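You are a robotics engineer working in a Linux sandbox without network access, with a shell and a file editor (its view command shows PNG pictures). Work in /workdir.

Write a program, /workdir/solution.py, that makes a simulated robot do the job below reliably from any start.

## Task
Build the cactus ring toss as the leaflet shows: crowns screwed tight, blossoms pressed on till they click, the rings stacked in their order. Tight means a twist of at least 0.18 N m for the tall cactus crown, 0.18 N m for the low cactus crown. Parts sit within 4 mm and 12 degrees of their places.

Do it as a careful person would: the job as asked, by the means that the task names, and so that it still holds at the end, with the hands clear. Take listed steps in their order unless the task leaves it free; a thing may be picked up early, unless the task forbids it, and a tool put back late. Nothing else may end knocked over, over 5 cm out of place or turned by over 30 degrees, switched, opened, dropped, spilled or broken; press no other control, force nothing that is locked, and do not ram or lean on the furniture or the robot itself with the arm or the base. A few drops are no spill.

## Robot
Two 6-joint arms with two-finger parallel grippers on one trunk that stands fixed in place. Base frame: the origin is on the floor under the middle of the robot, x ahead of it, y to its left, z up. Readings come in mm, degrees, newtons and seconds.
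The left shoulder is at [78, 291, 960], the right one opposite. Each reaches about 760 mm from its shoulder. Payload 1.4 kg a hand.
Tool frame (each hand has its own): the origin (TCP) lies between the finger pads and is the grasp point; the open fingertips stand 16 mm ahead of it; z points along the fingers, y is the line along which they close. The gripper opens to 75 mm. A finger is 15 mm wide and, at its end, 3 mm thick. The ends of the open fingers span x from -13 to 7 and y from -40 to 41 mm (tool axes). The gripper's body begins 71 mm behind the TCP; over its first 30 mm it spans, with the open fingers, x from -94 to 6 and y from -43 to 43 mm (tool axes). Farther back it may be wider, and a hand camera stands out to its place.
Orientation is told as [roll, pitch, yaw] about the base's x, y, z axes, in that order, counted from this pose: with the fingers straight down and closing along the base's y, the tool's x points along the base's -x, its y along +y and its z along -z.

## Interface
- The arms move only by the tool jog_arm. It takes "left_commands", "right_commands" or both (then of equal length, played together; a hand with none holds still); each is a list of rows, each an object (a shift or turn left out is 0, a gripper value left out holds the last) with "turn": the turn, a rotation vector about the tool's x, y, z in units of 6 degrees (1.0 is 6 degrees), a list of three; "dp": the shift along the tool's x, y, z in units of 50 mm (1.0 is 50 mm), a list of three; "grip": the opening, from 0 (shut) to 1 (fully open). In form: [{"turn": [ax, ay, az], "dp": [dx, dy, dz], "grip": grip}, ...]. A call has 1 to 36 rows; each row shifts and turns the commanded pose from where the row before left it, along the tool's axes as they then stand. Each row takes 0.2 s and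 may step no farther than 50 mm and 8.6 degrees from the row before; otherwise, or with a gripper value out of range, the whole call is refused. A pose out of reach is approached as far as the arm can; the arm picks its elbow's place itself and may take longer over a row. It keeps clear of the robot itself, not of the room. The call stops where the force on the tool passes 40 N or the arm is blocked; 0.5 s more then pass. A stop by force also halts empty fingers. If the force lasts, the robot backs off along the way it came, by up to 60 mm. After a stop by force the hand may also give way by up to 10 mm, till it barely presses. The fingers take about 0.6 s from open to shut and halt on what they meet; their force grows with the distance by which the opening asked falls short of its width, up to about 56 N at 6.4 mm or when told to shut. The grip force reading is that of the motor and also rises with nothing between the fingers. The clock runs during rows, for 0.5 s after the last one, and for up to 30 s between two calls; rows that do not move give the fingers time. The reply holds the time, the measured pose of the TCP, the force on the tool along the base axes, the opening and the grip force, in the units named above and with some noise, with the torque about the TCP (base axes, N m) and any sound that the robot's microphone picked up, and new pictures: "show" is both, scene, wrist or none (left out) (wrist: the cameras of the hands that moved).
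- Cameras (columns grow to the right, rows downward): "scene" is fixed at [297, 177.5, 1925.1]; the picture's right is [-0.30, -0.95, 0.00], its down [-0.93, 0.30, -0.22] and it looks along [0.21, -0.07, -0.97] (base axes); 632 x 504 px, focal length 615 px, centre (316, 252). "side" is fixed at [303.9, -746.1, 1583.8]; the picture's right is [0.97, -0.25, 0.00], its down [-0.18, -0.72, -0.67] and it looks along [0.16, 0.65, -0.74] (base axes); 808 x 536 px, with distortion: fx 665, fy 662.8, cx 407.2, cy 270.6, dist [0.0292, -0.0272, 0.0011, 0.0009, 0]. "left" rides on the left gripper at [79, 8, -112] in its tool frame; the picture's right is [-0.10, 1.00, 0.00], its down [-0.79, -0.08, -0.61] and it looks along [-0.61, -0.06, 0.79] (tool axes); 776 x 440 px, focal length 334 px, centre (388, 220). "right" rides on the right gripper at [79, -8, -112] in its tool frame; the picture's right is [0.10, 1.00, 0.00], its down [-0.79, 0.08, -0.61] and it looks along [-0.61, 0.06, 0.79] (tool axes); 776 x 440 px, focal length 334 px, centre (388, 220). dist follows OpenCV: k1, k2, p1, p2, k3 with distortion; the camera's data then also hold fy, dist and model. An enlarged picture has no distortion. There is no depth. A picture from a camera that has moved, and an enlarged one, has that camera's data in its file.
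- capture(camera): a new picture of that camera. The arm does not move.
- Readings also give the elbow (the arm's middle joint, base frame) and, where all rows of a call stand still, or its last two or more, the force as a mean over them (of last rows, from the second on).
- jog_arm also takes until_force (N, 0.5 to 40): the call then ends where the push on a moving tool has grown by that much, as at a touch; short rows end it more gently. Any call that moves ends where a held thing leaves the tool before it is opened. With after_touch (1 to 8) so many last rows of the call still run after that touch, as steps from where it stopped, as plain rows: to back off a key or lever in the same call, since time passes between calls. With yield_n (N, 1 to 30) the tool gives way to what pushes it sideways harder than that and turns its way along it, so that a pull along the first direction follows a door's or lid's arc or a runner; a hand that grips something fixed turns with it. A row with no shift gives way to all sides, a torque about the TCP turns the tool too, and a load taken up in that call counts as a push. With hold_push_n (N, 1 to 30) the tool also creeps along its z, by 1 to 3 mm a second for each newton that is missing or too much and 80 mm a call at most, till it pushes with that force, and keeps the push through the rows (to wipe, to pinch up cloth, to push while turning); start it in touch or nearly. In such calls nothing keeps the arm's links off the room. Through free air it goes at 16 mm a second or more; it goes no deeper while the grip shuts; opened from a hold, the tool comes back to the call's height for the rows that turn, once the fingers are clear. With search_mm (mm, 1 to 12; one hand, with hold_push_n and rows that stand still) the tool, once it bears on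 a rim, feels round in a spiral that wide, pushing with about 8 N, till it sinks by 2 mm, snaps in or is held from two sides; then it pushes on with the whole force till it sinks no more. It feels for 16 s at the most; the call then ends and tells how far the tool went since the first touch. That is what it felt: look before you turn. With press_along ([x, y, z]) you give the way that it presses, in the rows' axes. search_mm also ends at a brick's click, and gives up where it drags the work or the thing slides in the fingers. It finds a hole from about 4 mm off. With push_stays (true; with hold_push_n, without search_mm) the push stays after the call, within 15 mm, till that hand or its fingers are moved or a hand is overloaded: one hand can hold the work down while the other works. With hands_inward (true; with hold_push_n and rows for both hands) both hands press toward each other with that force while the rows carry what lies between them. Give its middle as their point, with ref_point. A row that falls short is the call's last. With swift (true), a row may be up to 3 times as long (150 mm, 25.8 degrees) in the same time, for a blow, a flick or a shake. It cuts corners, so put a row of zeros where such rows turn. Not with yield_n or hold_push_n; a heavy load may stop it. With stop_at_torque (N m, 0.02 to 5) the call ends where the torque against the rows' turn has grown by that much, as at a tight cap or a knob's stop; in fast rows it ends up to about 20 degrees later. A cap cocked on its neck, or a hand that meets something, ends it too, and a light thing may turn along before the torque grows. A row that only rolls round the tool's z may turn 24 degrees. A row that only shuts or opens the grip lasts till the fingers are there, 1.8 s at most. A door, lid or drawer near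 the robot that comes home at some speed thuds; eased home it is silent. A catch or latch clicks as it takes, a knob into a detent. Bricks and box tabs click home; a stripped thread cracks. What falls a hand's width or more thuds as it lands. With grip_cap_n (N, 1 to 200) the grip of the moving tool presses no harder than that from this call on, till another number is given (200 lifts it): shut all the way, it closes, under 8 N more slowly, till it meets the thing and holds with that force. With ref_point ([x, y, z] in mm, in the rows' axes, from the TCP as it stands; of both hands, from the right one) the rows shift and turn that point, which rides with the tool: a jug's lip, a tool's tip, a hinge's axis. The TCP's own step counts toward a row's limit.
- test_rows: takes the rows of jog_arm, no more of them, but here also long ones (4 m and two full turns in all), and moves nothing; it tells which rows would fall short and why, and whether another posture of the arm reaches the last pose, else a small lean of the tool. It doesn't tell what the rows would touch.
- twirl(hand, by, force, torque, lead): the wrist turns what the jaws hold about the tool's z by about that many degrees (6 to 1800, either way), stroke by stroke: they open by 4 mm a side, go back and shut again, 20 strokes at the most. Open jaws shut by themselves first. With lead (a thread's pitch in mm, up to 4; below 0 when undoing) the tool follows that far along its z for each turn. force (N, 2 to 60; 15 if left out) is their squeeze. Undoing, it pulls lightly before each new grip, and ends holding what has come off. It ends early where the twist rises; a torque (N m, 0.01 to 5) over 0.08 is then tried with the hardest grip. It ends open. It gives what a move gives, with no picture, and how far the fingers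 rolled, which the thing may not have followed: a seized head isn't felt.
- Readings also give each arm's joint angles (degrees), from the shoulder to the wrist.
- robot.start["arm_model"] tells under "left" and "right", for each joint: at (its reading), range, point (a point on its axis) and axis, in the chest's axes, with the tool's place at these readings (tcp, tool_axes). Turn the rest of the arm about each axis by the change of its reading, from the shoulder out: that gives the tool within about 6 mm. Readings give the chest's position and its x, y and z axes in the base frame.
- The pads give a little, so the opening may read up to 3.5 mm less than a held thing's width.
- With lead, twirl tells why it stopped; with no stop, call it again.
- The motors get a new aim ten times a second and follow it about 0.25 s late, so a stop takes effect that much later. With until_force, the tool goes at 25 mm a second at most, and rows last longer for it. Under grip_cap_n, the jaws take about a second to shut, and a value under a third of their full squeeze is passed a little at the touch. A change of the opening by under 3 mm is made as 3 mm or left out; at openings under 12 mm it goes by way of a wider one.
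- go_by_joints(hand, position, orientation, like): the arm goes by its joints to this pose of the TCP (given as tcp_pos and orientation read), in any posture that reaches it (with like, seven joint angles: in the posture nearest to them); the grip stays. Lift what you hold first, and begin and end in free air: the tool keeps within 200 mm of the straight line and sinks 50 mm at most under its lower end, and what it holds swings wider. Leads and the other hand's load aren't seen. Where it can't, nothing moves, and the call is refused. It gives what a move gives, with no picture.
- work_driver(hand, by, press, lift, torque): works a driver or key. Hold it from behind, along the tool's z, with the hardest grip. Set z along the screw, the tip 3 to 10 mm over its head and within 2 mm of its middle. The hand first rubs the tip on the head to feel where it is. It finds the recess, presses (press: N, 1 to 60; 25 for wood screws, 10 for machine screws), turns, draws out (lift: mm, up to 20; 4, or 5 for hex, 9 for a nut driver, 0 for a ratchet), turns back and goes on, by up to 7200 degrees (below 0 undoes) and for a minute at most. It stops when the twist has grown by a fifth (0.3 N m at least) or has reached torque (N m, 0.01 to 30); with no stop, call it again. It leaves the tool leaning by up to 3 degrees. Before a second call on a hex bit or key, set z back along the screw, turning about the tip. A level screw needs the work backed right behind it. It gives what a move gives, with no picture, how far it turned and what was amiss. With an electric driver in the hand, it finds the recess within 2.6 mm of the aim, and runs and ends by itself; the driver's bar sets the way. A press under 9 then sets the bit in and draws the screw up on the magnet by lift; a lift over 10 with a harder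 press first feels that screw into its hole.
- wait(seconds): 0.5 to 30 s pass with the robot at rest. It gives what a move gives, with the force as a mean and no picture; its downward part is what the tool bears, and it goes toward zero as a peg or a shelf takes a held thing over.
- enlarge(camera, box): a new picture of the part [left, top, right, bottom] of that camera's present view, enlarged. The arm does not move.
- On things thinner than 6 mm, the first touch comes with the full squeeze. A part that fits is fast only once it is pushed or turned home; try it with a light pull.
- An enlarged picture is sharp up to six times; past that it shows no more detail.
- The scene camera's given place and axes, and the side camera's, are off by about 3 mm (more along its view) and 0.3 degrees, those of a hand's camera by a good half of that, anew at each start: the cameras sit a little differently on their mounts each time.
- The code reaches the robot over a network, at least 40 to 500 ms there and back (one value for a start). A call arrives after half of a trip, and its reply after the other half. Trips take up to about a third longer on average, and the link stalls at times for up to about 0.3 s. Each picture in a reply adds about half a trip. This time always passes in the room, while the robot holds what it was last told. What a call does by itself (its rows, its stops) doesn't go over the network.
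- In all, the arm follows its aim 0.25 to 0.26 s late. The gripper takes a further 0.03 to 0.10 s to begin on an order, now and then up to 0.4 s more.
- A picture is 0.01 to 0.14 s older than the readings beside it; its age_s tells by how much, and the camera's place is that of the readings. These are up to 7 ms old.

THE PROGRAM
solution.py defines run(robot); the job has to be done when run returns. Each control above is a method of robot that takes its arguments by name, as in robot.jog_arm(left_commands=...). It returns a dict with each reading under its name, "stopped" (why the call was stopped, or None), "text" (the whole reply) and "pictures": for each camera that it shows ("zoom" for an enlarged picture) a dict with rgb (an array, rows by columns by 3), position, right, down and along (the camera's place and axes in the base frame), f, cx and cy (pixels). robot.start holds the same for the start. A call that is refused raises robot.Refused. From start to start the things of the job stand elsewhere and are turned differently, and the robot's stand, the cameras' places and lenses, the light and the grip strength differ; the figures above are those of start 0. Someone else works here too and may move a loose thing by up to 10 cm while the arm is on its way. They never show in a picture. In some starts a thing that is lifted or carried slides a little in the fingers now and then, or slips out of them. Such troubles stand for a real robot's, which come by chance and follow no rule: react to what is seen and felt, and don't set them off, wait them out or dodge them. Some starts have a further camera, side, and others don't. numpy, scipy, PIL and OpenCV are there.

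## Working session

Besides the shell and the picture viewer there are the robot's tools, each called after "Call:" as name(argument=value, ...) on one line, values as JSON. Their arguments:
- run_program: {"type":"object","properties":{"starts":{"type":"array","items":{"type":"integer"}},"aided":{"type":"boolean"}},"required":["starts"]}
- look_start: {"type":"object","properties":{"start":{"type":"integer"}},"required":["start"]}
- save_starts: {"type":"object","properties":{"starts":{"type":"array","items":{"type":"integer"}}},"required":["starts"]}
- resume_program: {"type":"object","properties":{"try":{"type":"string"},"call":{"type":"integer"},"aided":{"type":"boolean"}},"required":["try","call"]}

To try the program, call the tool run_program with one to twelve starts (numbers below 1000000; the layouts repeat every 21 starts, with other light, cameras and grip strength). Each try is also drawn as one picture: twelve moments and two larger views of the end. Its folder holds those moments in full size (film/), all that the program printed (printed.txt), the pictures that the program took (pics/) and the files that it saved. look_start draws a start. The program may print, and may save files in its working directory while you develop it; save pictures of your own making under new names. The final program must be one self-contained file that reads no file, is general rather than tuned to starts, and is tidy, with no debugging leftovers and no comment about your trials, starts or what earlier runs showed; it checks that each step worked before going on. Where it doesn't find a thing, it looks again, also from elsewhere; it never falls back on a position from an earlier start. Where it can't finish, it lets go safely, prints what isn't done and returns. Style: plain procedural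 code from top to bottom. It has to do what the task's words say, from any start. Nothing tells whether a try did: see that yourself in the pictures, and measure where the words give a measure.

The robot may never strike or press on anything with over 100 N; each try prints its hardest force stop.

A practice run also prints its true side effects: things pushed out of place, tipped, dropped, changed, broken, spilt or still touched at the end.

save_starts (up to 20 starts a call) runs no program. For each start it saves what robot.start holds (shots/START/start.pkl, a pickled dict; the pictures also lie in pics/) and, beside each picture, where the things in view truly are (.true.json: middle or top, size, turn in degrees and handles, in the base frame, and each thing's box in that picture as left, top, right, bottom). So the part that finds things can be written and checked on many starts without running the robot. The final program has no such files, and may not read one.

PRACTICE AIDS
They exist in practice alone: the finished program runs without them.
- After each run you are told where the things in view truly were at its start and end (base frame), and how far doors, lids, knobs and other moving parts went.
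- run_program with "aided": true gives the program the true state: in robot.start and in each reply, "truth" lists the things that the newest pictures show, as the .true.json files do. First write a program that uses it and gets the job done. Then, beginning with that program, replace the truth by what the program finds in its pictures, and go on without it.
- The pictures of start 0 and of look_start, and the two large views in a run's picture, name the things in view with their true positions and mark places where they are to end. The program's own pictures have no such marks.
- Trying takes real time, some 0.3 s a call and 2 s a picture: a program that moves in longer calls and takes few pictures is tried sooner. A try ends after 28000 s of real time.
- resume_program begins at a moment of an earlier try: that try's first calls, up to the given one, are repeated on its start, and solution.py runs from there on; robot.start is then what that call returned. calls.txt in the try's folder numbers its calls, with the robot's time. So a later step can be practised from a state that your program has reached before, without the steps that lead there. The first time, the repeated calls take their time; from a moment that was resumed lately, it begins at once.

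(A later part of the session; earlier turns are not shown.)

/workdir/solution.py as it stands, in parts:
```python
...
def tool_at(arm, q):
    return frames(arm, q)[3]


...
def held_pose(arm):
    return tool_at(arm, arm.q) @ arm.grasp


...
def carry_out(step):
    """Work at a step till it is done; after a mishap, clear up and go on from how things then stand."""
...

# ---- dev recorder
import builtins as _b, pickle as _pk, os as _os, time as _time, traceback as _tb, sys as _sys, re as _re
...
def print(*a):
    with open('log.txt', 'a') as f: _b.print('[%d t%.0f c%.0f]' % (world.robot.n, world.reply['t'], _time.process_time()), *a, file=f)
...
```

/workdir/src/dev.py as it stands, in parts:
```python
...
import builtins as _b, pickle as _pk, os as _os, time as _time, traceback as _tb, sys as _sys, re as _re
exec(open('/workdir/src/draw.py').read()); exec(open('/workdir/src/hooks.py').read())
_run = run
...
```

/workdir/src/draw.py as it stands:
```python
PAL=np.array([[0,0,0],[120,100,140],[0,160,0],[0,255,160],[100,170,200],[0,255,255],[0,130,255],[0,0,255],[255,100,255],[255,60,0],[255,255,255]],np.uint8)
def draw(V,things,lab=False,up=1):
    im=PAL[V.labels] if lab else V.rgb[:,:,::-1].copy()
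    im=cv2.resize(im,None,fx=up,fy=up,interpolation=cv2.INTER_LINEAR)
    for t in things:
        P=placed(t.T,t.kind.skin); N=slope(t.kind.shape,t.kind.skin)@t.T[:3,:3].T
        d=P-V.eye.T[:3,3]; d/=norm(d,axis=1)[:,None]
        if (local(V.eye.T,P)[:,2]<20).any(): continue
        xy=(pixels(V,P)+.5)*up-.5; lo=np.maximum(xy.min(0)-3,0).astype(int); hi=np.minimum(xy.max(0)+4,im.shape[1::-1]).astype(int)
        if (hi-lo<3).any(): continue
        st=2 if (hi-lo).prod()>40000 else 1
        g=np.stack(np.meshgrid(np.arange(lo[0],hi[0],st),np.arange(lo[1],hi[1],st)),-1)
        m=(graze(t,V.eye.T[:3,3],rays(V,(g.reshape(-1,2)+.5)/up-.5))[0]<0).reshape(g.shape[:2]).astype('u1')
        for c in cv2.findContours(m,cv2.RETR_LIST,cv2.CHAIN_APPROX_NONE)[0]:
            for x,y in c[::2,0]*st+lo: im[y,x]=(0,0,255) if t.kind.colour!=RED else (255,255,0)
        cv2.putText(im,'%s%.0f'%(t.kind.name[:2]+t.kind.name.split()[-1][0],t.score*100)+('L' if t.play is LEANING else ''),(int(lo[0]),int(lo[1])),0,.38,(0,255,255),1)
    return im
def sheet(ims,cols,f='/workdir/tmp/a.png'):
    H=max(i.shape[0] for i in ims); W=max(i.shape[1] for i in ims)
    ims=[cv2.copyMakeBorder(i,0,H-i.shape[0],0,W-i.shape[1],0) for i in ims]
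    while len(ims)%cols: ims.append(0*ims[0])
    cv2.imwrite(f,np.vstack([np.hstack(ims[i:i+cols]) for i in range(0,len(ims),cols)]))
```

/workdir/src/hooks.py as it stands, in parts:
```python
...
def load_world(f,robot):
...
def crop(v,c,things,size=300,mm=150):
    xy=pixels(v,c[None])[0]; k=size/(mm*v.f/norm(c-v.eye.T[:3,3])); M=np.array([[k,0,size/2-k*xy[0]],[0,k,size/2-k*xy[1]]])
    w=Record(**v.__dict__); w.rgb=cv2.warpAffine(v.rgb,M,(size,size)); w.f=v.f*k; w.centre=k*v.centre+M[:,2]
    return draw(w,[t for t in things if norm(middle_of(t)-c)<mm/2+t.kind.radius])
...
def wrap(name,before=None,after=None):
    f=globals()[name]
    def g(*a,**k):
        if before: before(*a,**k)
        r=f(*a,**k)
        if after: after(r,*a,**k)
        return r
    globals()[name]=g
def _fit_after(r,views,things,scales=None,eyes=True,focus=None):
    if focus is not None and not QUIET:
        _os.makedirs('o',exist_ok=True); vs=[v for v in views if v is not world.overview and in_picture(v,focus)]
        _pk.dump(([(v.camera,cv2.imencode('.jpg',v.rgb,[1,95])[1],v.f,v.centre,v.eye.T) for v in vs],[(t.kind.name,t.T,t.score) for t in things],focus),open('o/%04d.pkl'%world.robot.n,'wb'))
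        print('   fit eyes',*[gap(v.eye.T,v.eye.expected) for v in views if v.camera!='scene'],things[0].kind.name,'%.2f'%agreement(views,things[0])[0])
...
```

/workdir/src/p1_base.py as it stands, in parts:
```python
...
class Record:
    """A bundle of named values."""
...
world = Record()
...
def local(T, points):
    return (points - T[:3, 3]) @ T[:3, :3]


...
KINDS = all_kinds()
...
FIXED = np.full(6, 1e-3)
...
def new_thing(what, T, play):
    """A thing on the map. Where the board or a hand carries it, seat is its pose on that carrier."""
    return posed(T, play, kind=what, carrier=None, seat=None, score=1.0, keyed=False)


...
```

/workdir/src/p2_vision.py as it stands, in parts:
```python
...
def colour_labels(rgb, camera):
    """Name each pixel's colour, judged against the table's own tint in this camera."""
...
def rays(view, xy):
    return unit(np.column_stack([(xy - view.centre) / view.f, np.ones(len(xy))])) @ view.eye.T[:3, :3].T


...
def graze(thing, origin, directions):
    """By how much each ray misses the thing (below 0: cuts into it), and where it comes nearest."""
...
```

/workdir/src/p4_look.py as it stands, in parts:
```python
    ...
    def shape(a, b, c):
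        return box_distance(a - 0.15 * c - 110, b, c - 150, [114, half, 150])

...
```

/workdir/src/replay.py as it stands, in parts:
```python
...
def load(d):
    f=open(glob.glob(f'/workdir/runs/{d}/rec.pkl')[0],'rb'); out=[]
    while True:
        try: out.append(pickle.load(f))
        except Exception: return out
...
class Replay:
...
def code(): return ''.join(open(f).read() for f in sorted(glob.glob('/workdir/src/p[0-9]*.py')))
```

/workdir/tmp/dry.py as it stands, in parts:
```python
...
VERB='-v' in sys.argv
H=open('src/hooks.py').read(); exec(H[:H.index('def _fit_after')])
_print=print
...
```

```bash
cd /workdir; mkdir -p maps; for s in 3 16 4 10 5 1; do cp runs/019_start$s/w_map.pkl maps/${s}_019.pkl; done; cat > tmp/lg.sh <<'E'
#!/bin/bash
# lg.sh run_start [grep-v pattern]
sed 's/np.float64//g; s/array//g; s/  */ /g; s/\[ /[/g; s/ c[0-9]*\]/]/; s/ \]/]/g' /workdir/runs/$1/log.txt | cut -c1-${W:-190}
E
chmod +x tmp/lg.sh; tmp/lg.sh 019_start3 | head -24; tmp/lg.sh 019_start16 | sed -n 4,16p;  tmp/lg.sh 019_start4 | sed -n 4,40p
```

```text
[20 t11] survey 18 things 17 board (([611.3, 42.9]), (84.5)) [('rack', (0.66)), ('cactus arm', (0.59)), ('cactus arm', (0.53))]
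[50 t85] BEARINGS table 731.9 (([-0.4, 0.2, -0.3, 1.8, -1. , -1.3]), ([4.9, -2.9, 7.3, -0.1, -0.9, 0.])) (([-0.1, 0.4, -1.6, 5.9, -0.7, -2.6]), ([16.6, -5.5, 2.7, -0.2, -0.6, 0.]))
[50 t85] STEP 0 long trunk
[51 t85] survey 1 things 17 board (([612.1, 35.2]), (-95.6)) []
[52 t85] hole [359.6 33.5 751.9] -16.6 yaw -28.1
[53 t85] hole [455.6 100.9 751.8] 22.0 yaw 11.7
[53 t85] take left long trunk [455.6 100.9 751.8] y-2 t46 s1 -> GOAL [622.4 140.2 767.9] y-21 t48 s-0 cost 4.8
[56 t116] fit eyes [0.1 -0.7 2.1 -0.1 0.2 0.] long trunk 0.95
[64 t128] held 33.1
[69 t140] fit eyes [0.4 0.2 1.9 -0.1 -0.3 0.] [-0. 0. -0.4 0.1 -0. -0.] long trunk 0.95
[69 t140] sight slip [-4. -0.5 1.6 0.3 1.7 2.3] part-board [-106.1 8.4 170.4] up [0.1 -2.] board 0.00
[69 t140] long trunk: the board is not where it was
[73 t154] fit eyes [-0.2 -0.7 0.9 0.1 -0.1 -0.] long trunk 0.94
[73 t154] sight slip [0.5 0.1 1. -1.1 -0.3 3.1] part-board [-233.5 -136.4 41.6] up [-0.4 -3.3] 
[79 t166] survey 1 things 17 board (([612.1, 35.2]), (-95.6)) []
[80 t166] hole [359.7 33.4 751.9] -3.2 yaw -27.9
[81 t166] hole [499.5 282.4 751.9] -6.0 yaw 2.9
[81 t166] take left long trunk [499.5 282.4 751.9] y-12 t47 s1 -> GOAL [622.4 140.2 767.9] y-21 t48 s-0 cost 5.0
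[84 t174] fit eyes [-0.2 -0.1 1.3 0.1 -0.1 -0.] long trunk 0.94
[92 t186] held 32.9
[97 t198] fit eyes [0.2 -0.8 1.9 -0.1 -0.2 -0.] [0.3 0.9 -1. 0.2 -0.1 -0.] long trunk 0.97
[97 t198] sight slip [0.8 -0.5 0.1 -0. -0.5 2.9] part-board [-108. -0.4 167.1] up [-1. -2.] board 0.96
[104 t204] fit eyes [0.1 -1.1 1. -0. -0.1 -0.] [0.2 0.7 -0.6 0.1 -0.1 -0.] long trunk 0.97
[104 t204] sight slip [0. 0.5 0.2 -0.1 0.1 1.6] part-board [-105.2 2.3 158.2] up [-0.7 -1.4] board 0.00
[56 t94] survey 1 things 17 board (([474.5, 138.3]), (-88.8)) []
[57 t94] hole [346.4 338.4 744.2] 5.8 yaw 3.1
[58 t94] hole [484.9 -81.3 744.2] -38.8 yaw -21.3
[58 t94] take left long trunk [484.9 -81.3 744.2] y-35 t55 s2 -> GOAL [472.3 243.8 749.2] y-14 t54 s0 cost 4.7
[61 t128] fit eyes [1.5 -1.1 0.6 -0. 0. -0.1] long trunk 0.91
[69 t140] held 33.0
[73 t152] fit eyes [0.3 -0.4 1.3 0.1 -0.1 0.] [-1. 1.4 -1.4 0.3 0.1 0.] long trunk 0.97
[73 t152] sight slip [-1.2 0.3 0.2 -0.6 -0.1 1.4] part-board [-107.3 -0.1 171.5] up [-0.7 -1.4] board 0.00
[73 t152] long trunk: the board is not where it was
[76 t165] fit eyes [0.9 -1.7 0.7 -0. -0. -0.1] long trunk 0.93
[76 t165] sight slip [-0.2 0.5 0.2 -0.8 -0.3 0.8] part-board [235.8 -58.2 44.4] up [-0.6 -0.8] 
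[82 t182] survey 1 things 17 board (([474.5, 138.3]), (-88.8)) []
[83 t182] hole [346.3 338.3 744.2] 0.8 yaw 3.1
[45 t83] survey 1 things 17 board (([701.5, 99.3]), (-89.9)) [('pink blossom', (0.78))]
[46 t83] take right low crown [571.4 -98.4 740.7] y73 t24 s-0 -> stage [433.8 10. 740.7] y36 t24 s0 cost 7.8
[49 t111] fit eyes [-0.1 -0.6 0.5 -0.1 0.1 0.] low crown 0.97
[57 t124] held 33.6
[59 t128] fit eyes [-1.5 -1.3 0. 0. 0.1 0.] low crown 0.61
[59 t128] sight slip [-0.4 1.3 1.3 -1.5 3.2 -3.8] part-board [88.1 -269.7 58.1] up [-43.7 -36.9] 
[66 t143] survey 2 things 17 board (([701.4, 99.2]), (-89.9)) [('pink blossom', (0.78))]
[66 t143] take left low crown [413.1 0.7 740.3] y32 t31 s0 -> GOAL [701.4 84.3 817.7] y-15 t60 s-0 cost 4.4
[70 t157] fit eyes [0.5 -1.6 -0.9 -0.2 0.1 0.1] low crown 0.97
[77 t169] held 33.0
[82 t186] fit eyes [2.2 -1.3 1.4 0.1 0. -0.1] [0.1 1.2 -0.7 -0. -0. 0.] low crown 0.96
[82 t186] sight slip [0.6 -1.5 -0.4 -1.8 1.3 -0.4] part-board [14.6 0.6 121.2] up [1.5 -1.3] board 0.90
[87 t191] fit eyes [2. -1. 0.9 -0.1 0. -0.] [-0.2 1.3 -0.6 0. -0. 0.] low crown 0.97
[87 t191] sight slip [0.4 -0. -0.1 -1.2 2.4 -1.3] part-board [14.7 -0.3 107.6] up [2.6 0.4] board 0.88
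[97 t216] lower to 93.0 False lag [2.5 -1. 4.6 -0.2 -0.7 0.1] F [1.9, -0.8, -0.1]
[100 t218] fit eyes [1.5 -0.8 0. -0.1 0.1 -0.] [-0.5 0.7 -0.3 -0.1 -0. -0.] low crown 0.94
[100 t218] sight slip [-0. 0.3 -2.3 -4.1 7.5 2.1] part-board [14.6 -2.8 105.5] up [6.5 -5.8] board 0.88
[104 t224] fit eyes [1.9 -0.4 0.8 -0.1 0. -0.] [0.1 0.7 -1.4 0. -0.1 0.] low crown 0.90
[104 t224] sight slip [-0. -0.1 -0.1 -1. 2.5 3.1] part-board [14.6 -0.9 108.4] up [1.3 -3.7] board 0.88
[114 t249] lower to 93.0 False lag [0.7 -0.8 5.3 -0.2 -0.7 -0.2] F [2.3, -0.9, 0.7]
[117 t251] fit eyes [1.2 -0.9 0.3 -0.2 0. -0.2] [0.1 0.7 -1.7 0.1 -0. 0.1] low crown 0.90
[117 t251] sight slip [0.7 -0. 0.5 0. 0.5 -0.5] part-board [15.2 -0.5 105.5] up [1.3 0.2] board 0.87
[124 t258] fit eyes [1.7 -0.9 0.3 -0.2 0. -0.2] [0.3 0.5 -1.6 0.1 -0.1 0.1] low crown 0.89
[124 t258] sight slip [-0.2 0. 0.1 0.4 1.1 0.9] part-board [14.9 0.3 108.3] up [0.5 -0.9] board 0.88
[134 t282] lower to 93.0 False lag [1.2 -0.8 4.2 -0. -0.4 0.] F [2.6, -1.8, -0.7]
[135 t284] low crown: the low crown does not go on
[139 t300] fit eyes [-0.7 -1.4 0.4 -0.1 -0. -0.1] low crown 0.97
[139 t300] sight slip [0.3 0.8 0.6 0.1 -1.4 -3.5] part-board [-3.8 -127.7 61.4] up [14.5 55.4] 
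[146 t314] survey 2 things 17 board (([699.5, 99.3]), (-90.7)) [('pink blossom', (0.78))]
[146 t314] take left low crown [584.1 122. 740.5] y-18 t15 s-15 -> GOAL [699.3 84.3 817.7] y-16 t90 s-0 cost 7.0
[149 t323] fit eyes [-1.5 -0.8 0.1 -0. 0. -0.1] low crown 0.97
[155 t334] held 33.0
[159 t348] fit eyes [0.7 -0.4 -0.4 -0. 0. -0.1] [-0.3 0. 0.2 -0. -0. 0.] low crown 0.94
[159 t348] sight slip [-1.6 -2.1 -1.4 -1.3 3.5 0.4] part-board [18. 1.4 121.] up [3.6 -1.1] board 0.90
[166 t355] fit eyes [0.2 -0. -0.2 -0. -0. -0.] [-0.1 0.1 -0.2 -0. -0. -0.] low crown 0.87
[166 t355] sight slip [0.6 0.2 0.1 0. 1.5 0.4] part-board [14.2 -1.3 103.2] up [2. -1.] board 0.87
[176 t380] lower to 93.0 False lag [2.4 -1.1 11. -0.5 -1.7 0.3] F [4.3, 0.3, -2.5]
```

```bash
cd /workdir; tmp/lg.sh 019_start10 | grep -E "take|lower|crown:|sight" | head -22; tmp/lg.sh 019_start5 | grep -v -E "fit eyes|survey" | sed -n 3,26p; tmp/lg.sh 019_start1 | grep -E "ring:" ; cat > tmp/ov.py <<'E'
# overlays: ov.py run_start [mm=150] n1 n2 ...
import sys,pickle,glob; sys.path[:0]=['src']; from replay import *
exec(code()); exec(open('src/draw.py').read()); H=open('src/hooks.py').read(); exec(H[:H.index('def tyt')])
ims=[]; mm=150; size=300; raw=False
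for a in sys.argv[1:]:
    if a.startswith('mm='): mm=int(a[3:])
    elif a.startswith('px='): size=int(a[3:])
    elif a=='raw': raw=True
    elif 'start' in a: d=a
    else:
        vs,ts,c=pickle.load(open('runs/%s/o/%04d.pkl'%(d,int(a)),'rb'))
        ts=[new_thing(KINDS[n],T,FIXED) for n,T,s in ts]
        for cam,j,f,ce,T in vs:
            im=crop(Record(rgb=cv2.imdecode(j,1),f=f,centre=ce,eye=Record(T=T)),c,[] if raw else ts,size,mm); cv2.putText(im,a+' '+cam,(2,size-4),0,.45,(255,255,255),1); ims.append(im)
sheet(ims,min(len(ims),1200//size))
E
python tmp/ov.py 019_start3 69 97 019_start4 87 100 124 166
```

```text
[51 t90] take left tall crown [355.5 -175.9 742.6] y-9 t48 s0 -> GOAL [528. 119. 867.3] y45 t42 s-0 cost 4.9
[63 t150] tall crown: no place to look from
[65 t158] sight slip [-0.8 -0.5 -0.2 0.1 2.2 0.1] part-board [-69. -85.5 59.5] up [-46. 34.1] 
[72 t173] take left tall crown [414.7 95.8 742.4] y-35 t42 s-0 -> GOAL [528.1 118.9 867.3] y45 t48 s-0 cost 4.9
[84 t208] sight slip [2.4 -1.8 2.6 2.7 2.9 1.] part-board [-110.6 0.7 166.1] up [0.3 -3.5] board 0.35
[91 t215] sight slip [2.1 -0.9 1.7 1.8 3.9 -0.] part-board [-106.1 0.7 157.] up [-2. -3.3] board 0.44
[101 t242] lower to 141.0 False lag [5.3 -0. 11.2 0.5 -2.1 0.3] F [6.7, -5.3, 1.8]
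[104 t244] sight slip [1. -0.8 0.8 1.6 1.4 -0.4] part-board [-110.6 -1.2 157.3] up [-0.3 -2.9] board 0.47
[111 t251] sight slip [0.7 -0.8 -1.1 1.6 0.3 -0.1] part-board [-104.7 -1.4 158.4] up [0.5 -0.7] board 0.48
[121 t276] lower to 141.0 False lag [6.8 -0. 13.1 0.5 -2.4 0.5] F [3.5, -2.0, 1.5]
[124 t278] sight slip [0.2 -0.3 0.2 0.7 0.6 -0.3] part-board [-108.7 -1.3 156.9] up [0.3 -1.7] board 0.48
[131 t285] sight slip [0.4 -0. -0.6 0.6 0.1 -0.4] part-board [-104.5 -0.2 155.] up [0.1 -0.1] board 0.48
[141 t310] lower to 141.0 False lag [6.7 0.5 13.3 0.5 -2.5 0.4] F [4.0, -2.8, 2.5]
[142 t312] tall crown: the tall crown does not go on
[147 t329] sight slip [-0. -0.2 0.5 0.2 1. 0.3] part-board [89. -83.7 57.3] up [-46.2 33.8] 
[154 t345] take left tall crown [422.7 -57.6 742.4] y-30 t30 s-0 -> GOAL [528. 118.9 867.3] y45 t60 s-0 cost 5.3
[170 t386] sight slip [-1.6 0.2 -0.7 -0.2 0.3 -0.1] part-board [-108.7 -0.5 162.5] up [-0.1 0.1] board 0.23
[170 t386] tall crown: the board is not where it was
[51 t85] take right barrel [438.3 176.5 756.4] y56 t51 s1 -> GOAL [618.6 -204.9 748.9] y15 t48 s0 cost 3.2
[62 t132] held 37.3
[67 t147] sight slip [-3.7 0.2 -1.4 0.2 2. -0.1] part-board [127.2 -2.9 60.9] up [2.4 0.7] board 0.90
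[74 t153] sight slip [0. -0.2 0.2 0.2 0.3 -0.4] part-board [127.7 -3. 51.1] up [0.4 0.5] board 0.85
[80 t160] lower to 36.9 True lag [-0. 0.7 0.4 -0. -0.2 0.] F [-1.1, 0.4, 1.2]
[82 t163] lower to 22.9 True lag [0.1 0.6 -0.8 -0.1 -0.1 0.1] F [-1.4, 0.2, 1.5]
[86 t166] seated barrel [-0.6 -0. -0.5 0.4 -0.1 0.2] 0.91
[86 t166] STEP 11 red ring
[91 t183] take right red ring [620.8 -429. 730.3] y-15 t36 s0 -> GOAL [617.9 -205.2 757.9] y15 t36 s0 cost 5.2
[102 t202] held 57.1
[107 t215] sight slip [2.1 -0.1 0.5 -0.4 -0.6 0.2] part-board [128. -2.6 105.] up [-0.3 -0.3] board 0.98
[114 t221] sight slip [-0.2 -0.1 0.1 0.3 -0.1 -0.1] part-board [130.4 -1.1 95.2] up [-0.3 0.1] board 0.96
[120 t229] lower to 62.9 True lag [0. -1. 1. -0.2 -0.2 -0.1] F [0.6, -0.6, 0.9]
[122 t232] lower to 31.9 True lag [-0.7 -1.1 0.2 -0.2 -0.2 -0.1] F [2.0, 0.9, 0.7]
[126 t236] seated red ring [-1.7 -0.8 0.6 -0.1 -0.2 0.1] 0.90
[126 t236] STEP 12 orange ring
[131 t252] take right orange ring [475.2 -350.5 729.8] y148 t13 s0 -> GOAL [617.3 -205.3 761.9] y75 t12 s-0 cost 6.2
[142 t270] held 57.2
[143 t275] orange ring: no place to look from
[145 t279] sight slip [0.2 -0.1 1. -0.3 -0.7 -0.] part-board [202.4 -97.2 42.4] up [-0.7 0.4] 
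[152 t292] take right orange ring [520. -280. 730.5] y6 t42 s0 -> GOAL [617.3 -205.3 761.9] y15 t42 s0 cost 4.9
[163 t312] held 56.9
[167 t322] sight slip [2.9 -0.2 -0.8 0.2 0.3 -0.] part-board [128.8 -4.6 107.3] up [0.3 0.1] board 0.93
[174 t328] sight slip [-0.2 0. 0.5 0.2 0.1 -0.2] part-board [130.9 -3.4 93.] up [0.4 0.2] board 0.93
[97 t203] red ring: no place to look from
[157 t320] orange ring: no place to look from
[178 t367] orange ring: no place to look from
[197 t411] orange ring: the fingers did not close on the orange ring
```

View /workdir/tmp/a.png

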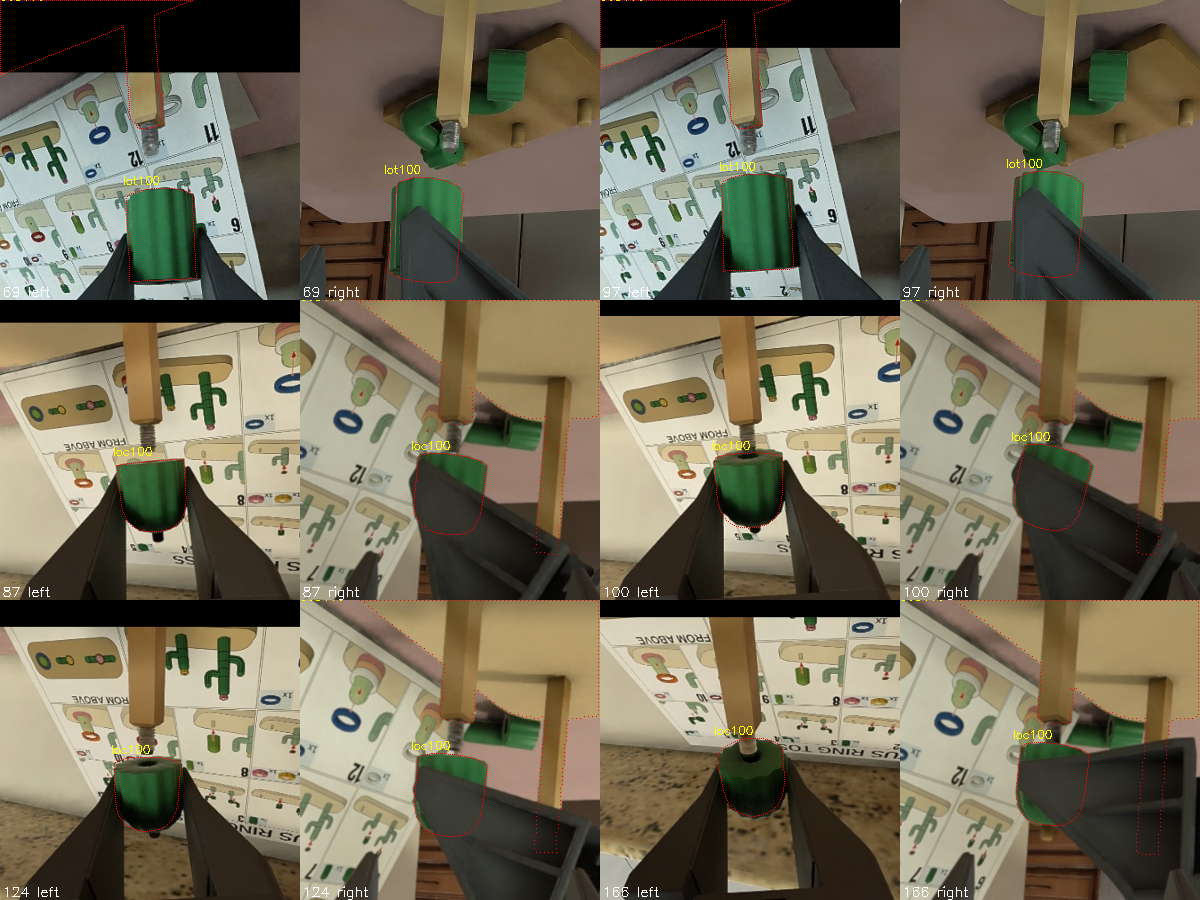

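```bash
cd /workdir; python - <<'E'
s=open('src/draw.py').read()
s=s.replace("        if (local(V.eye.T,P)[:,2]<20).any(): continue\n","        P=P[local(V.eye.T,P)[:,2]>20]\n        if not len(P): continue\n").replace("st=2 if (hi-lo).prod()>40000 else 1","st=2 if (hi-lo).prod()>100000 else 1")
s=s.replace("m=(graze(t,V.eye.T[:3,3],rays(V,(g.reshape(-1,2)+.5)/up-.5))[0]<0).reshape(g.shape[:2]).astype('u1')","R=rays(V,(g.reshape(-1,2)+.5)/up-.5); m=np.concatenate([graze(t,V.eye.T[:3,3],R[i:i+3000])[0]<0 for i in range(0,len(R),3000)]).reshape(g.shape[:2]).astype('u1')")
open('src/draw.py','w').write(s)
s=open('tmp/ov.py').read()
s=s.replace("    elif a=='raw': raw=True\n","    elif a=='raw': raw=True\n    elif a=='lab': lab=True\n").replace("raw=False","raw=lab=False; world.tints={}")
s=s.replace("cv2.putText(im,a+' '+cam,(2,size-4),0,.45,(255,255,255),1); ims.append(im)","im=im[::-1,::-1].copy() if cam!='scene' else im; cv2.putText(im,a+' '+cam,(2,size-4),0,.45,(255,255,255),1); ims.append(im)\n            if lab:\n                tf=glob.glob('runs/%s/w_map.pkl'%d)[0]; load_world(tf,None); L=PAL[colour_labels(cv2.imdecode(j,1),cam)][...,::-1].copy(); ims.append(crop(Record(rgb=L,f=f,centre=ce,eye=Record(T=T)),c,[],size,mm)[::-1,::-1])")
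open('tmp/ov.py','w').write(s)
E
python tmp/ov.py lab mm=100 019_start3 69 019_start4 124 019_start10 131 019_start5 74
```

```text
(no output)
```

View /workdir/tmp/a.png

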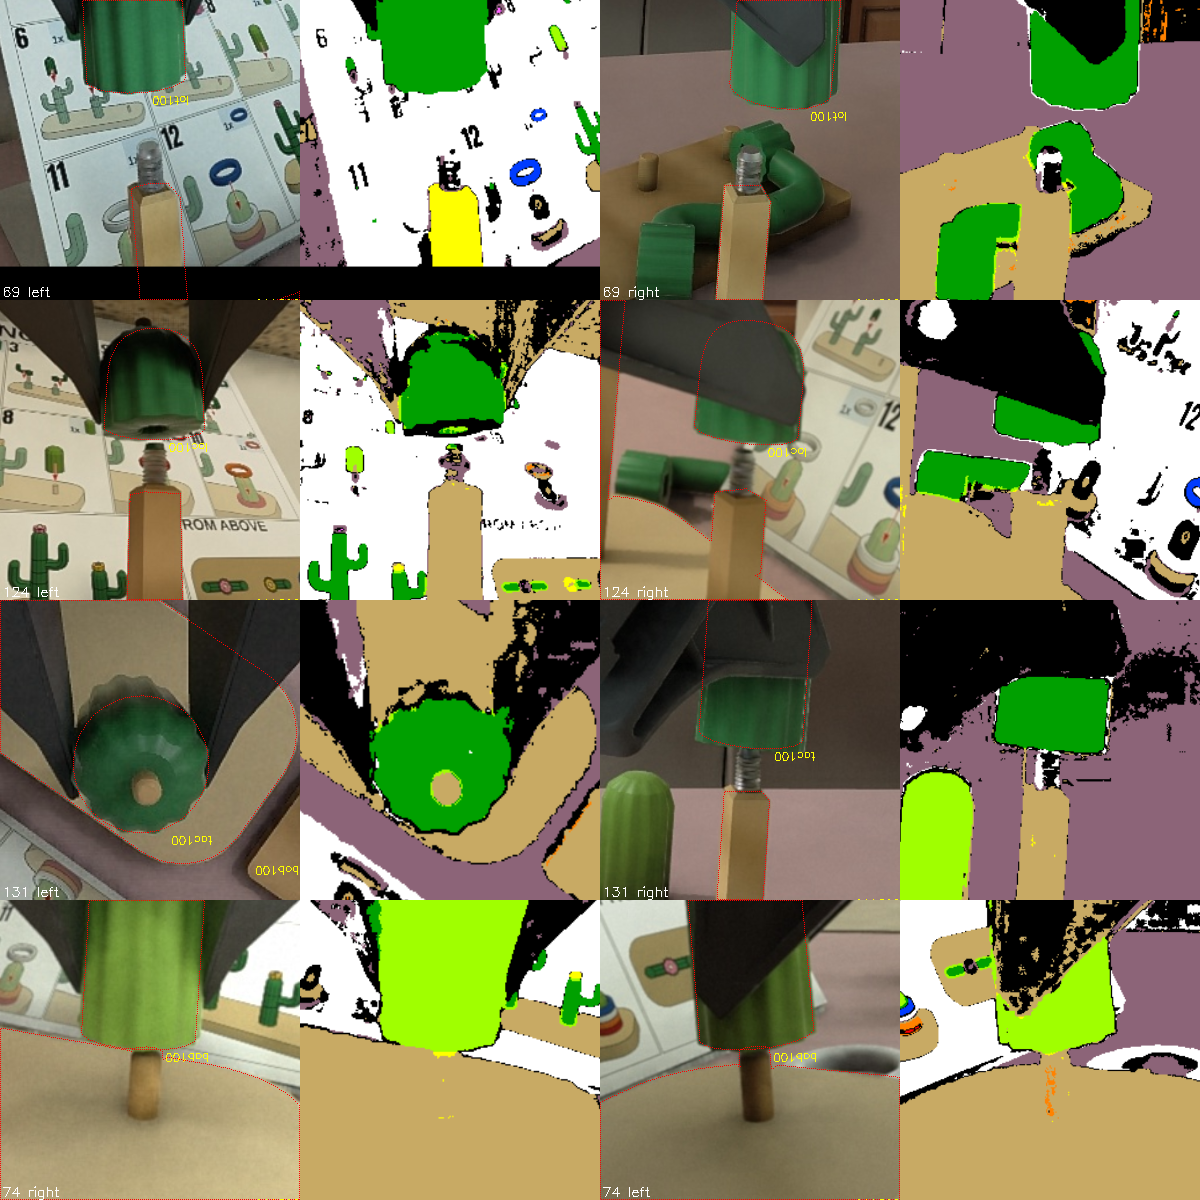

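```bash
cd /workdir; cat > tmp/rp.py <<'E'
# replay a step of a run with the run's own code:  exec this, then  R=replay('019_start4',7,stop,hooks)
import sys,pickle,glob,os; sys.path[:0]=['src','tmp']; from replay import *
def replay(d,k,stop=None,own=True,hooks=''):
    g=globals(); s=open('runs/%s/solution.py'%d).read() if own else code(); exec(s.split('# ---- dev recorder')[0],g)
    exec(open('src/draw.py').read(),g); H=open('src/hooks.py').read(); exec(H[:H.index('def _fit_after')],g)
    R=Replay(d,stop); g['R']=R; n,steps=load_world('runs/%s/w_%02d.pkl'%(d,k),R); R.n=n; g['STEPS']=steps; exec(hooks,g)
    try: carry_out(steps[k])
    except End as e: print('END',e)
E
cat > tmp/d2.py <<'E'
exec(open('tmp/rp.py').read())
hk='''
def _pl(r,arm,rows,**o):
    if arm.held and R.n>=A: print(R.n,len(rows),local(world.board.T,held_pose(arm)[:3,3]),'goal',local(world.board.T,(tool_at(arm,arm.goal)@arm.grasp)[:3,3]),'dq',np.round((arm.q-arm.goal)*10).astype(int),'cmd-q',np.round((arm.command-arm.q)*10).astype(int),world.reply[arm.name+'_ft_force'])
wrap('play',after=_pl)
'''
A=int(sys.argv[3]); replay(sys.argv[1],int(sys.argv[2]),int(sys.argv[4]),hooks=hk)
print(world.arms[0].q,world.arms[1].q)
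E
python tmp/d2.py 019_start4 7 125 135; python tmp/d2.py 019_start10 6 132 142
```

```text
125 2 [ 14.2   1.1 107.2] goal [ 15.  -0. 105.] dq [ 1 -1 -2  2  0  4] cmd-q [-4  9  5 -6 -5 -7] [1.0, -0.5, 2.2]
126 1 [ 14.3  -0.2 103.1] goal [ 15.  -0. 105.] dq [ 1  2  1 -4  0 -1] cmd-q [-4  7  4 -2 -4 -6] [0.5, 0.9, 1.6]
127 1 [ 14.3  -0.4 102.7] goal [ 15.  -0. 105.] dq [ 0  2  0  2  0 -1] cmd-q [-4 -9 -4  2 -4  3] [-2.2, 0.5, -1.9]
128 1 [ 14.3   0.2 104. ] goal [ 15.  -0. 105.] dq [ 0  1  0 -2  0  1] cmd-q [ -4 -10  -5  -2  -4   2] [1.7, -1.0, -2.2]
129 1 [ 14.2  -0.3 102.8] goal [ 15.  -0. 105.] dq [ 0  1 -1  2  0  1] cmd-q [ -4 -11  -4   1  -4  -3] [1.2, -1.7, -3.4]
130 6 [14.5  0.5 96.8] goal [15. -0. 93.] dq [ 0 -5  0  5  0  0] cmd-q [ -1  13  -5 -10   0   0] [-5.1, 1.2, 2.6]
131 17 [14.7  0.4 97.1] goal [15. -0. 93.] dq [ 0 -5  1  4  0  0] cmd-q [-3 -3  3 -8 -4 -1] [-1.8, 0.6, -0.3]
132 17 [15.5  0.4 96.9] goal [15. -0. 93.] dq [ 0 -4  1  1  0  0] cmd-q [-3 -4  3 -5 -5 -2] [-1.2, 0.6, 0.4]
133 17 [15.5  0.5 97.2] goal [15. -0. 93.] dq [-1 -4  3 -4 -1  1] cmd-q [-3 -4  1  0 -4 -3] [2.8, -0.9, -1.7]
134 17 [15.8  1.2 97.2] goal [15. -0. 93.] dq [-1 -3 -2  1 -1  1] cmd-q [-3 -6  5 -6 -4 -3] [2.6, -1.8, -0.7]
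135 7 [ 15.1  -2.  101.3] goal [ 15.  -0. 112.] dq [-1 10 -1  0  0  1] cmd-q [  1 -19   3   5   0  -1] [2.1, -1.6, -4.2]
low crown: the low crown does not go on
END stop at 135
[-18.1  57.2  83.4 -35.3   3.6  -5.1] [ 20.2  48.5  68.7  14.1 -30.1 -24.1]
tall crown: no place to look from
132 2 [-104.     1.3  155.8] goal [-105.5   -0.   153. ] dq [-1  0 -5  1 -2 -1] cmd-q [ 5 -8  8 -6  7  4] [3.5, -3.7, 1.3]
133 1 [-104.3    1.2  155.6] goal [-105.5   -0.   153. ] dq [-1 -2  0 -2 -1  4] cmd-q [ 5 -6  8 -3  7  0] [3.1, -3.3, 0.9]
134 1 [-104.4    1.2  154.2] goal [-105.5   -0.   153. ] dq [-1 -1  2 -6 -1  2] cmd-q [ 5  8  5 10  8 -5] [1.4, -2.0, 3.3]
135 1 [-104.6    0.9  154.6] goal [-105.5   -0.   153. ] dq [-1  1 -5  3 -1 -1] cmd-q [ 5  6  0  6  9 -3] [0.8, -1.3, 1.5]
136 1 [-104.9    1.3  155.1] goal [-105.5   -0.   153. ] dq [ 0 -2  0 -3 -1  2] cmd-q [ 4 -6  3 -1 10  0] [1.1, -1.5, 0.2]
137 6 [-105.8    5.1  153.5] goal [-105.5   -0.   141. ] dq [  0  -7  -8   1 -13   3] cmd-q [-1 14 12 -6 12 -3] [-0.6, -1.2, 4.8]
138 17 [-106.2    6.1  154.7] goal [-105.5   -0.   141. ] dq [  0  -7  -7  -3 -17   2] cmd-q [-4 -2 10 -1 13 -5] [5.6, -2.5, 2.1]
139 17 [-106.5    6.   154.6] goal [-105.5   -0.   141. ] dq [  0  -7  -5  -5 -18   2] cmd-q [-4 -1  9  0 13 -5] [3.0, -2.1, 2.6]
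140 17 [-106.4    6.9  154.5] goal [-105.5   -0.   141. ] dq [  0  -5  -8  -5 -21   2] cmd-q [-3 -4 11  0 16 -5] [4.8, -3.7, 2.2]
141 17 [-106.     6.7  154.3] goal [-105.5   -0.   141. ] dq [  0  -6  -5  -8 -19   2] cmd-q [-3 -2  9  3 15 -5] [4.0, -2.8, 2.5]
142 7 [-107.5   -0.3  157.3] goal [-105.5   -0.   160. ] dq [ 0  8 -5  8 -7  4] cmd-q [  1 -16   0  -3   7  -3] [-0.6, -0.1, -2.0]
tall crown: the tall crown does not go on
END stop at 142
[-36.6  37.3  85.5  39.7 -38.1 107.3] [  5.3  11.7 100.8  40.5 -50.9 -57. ]
```

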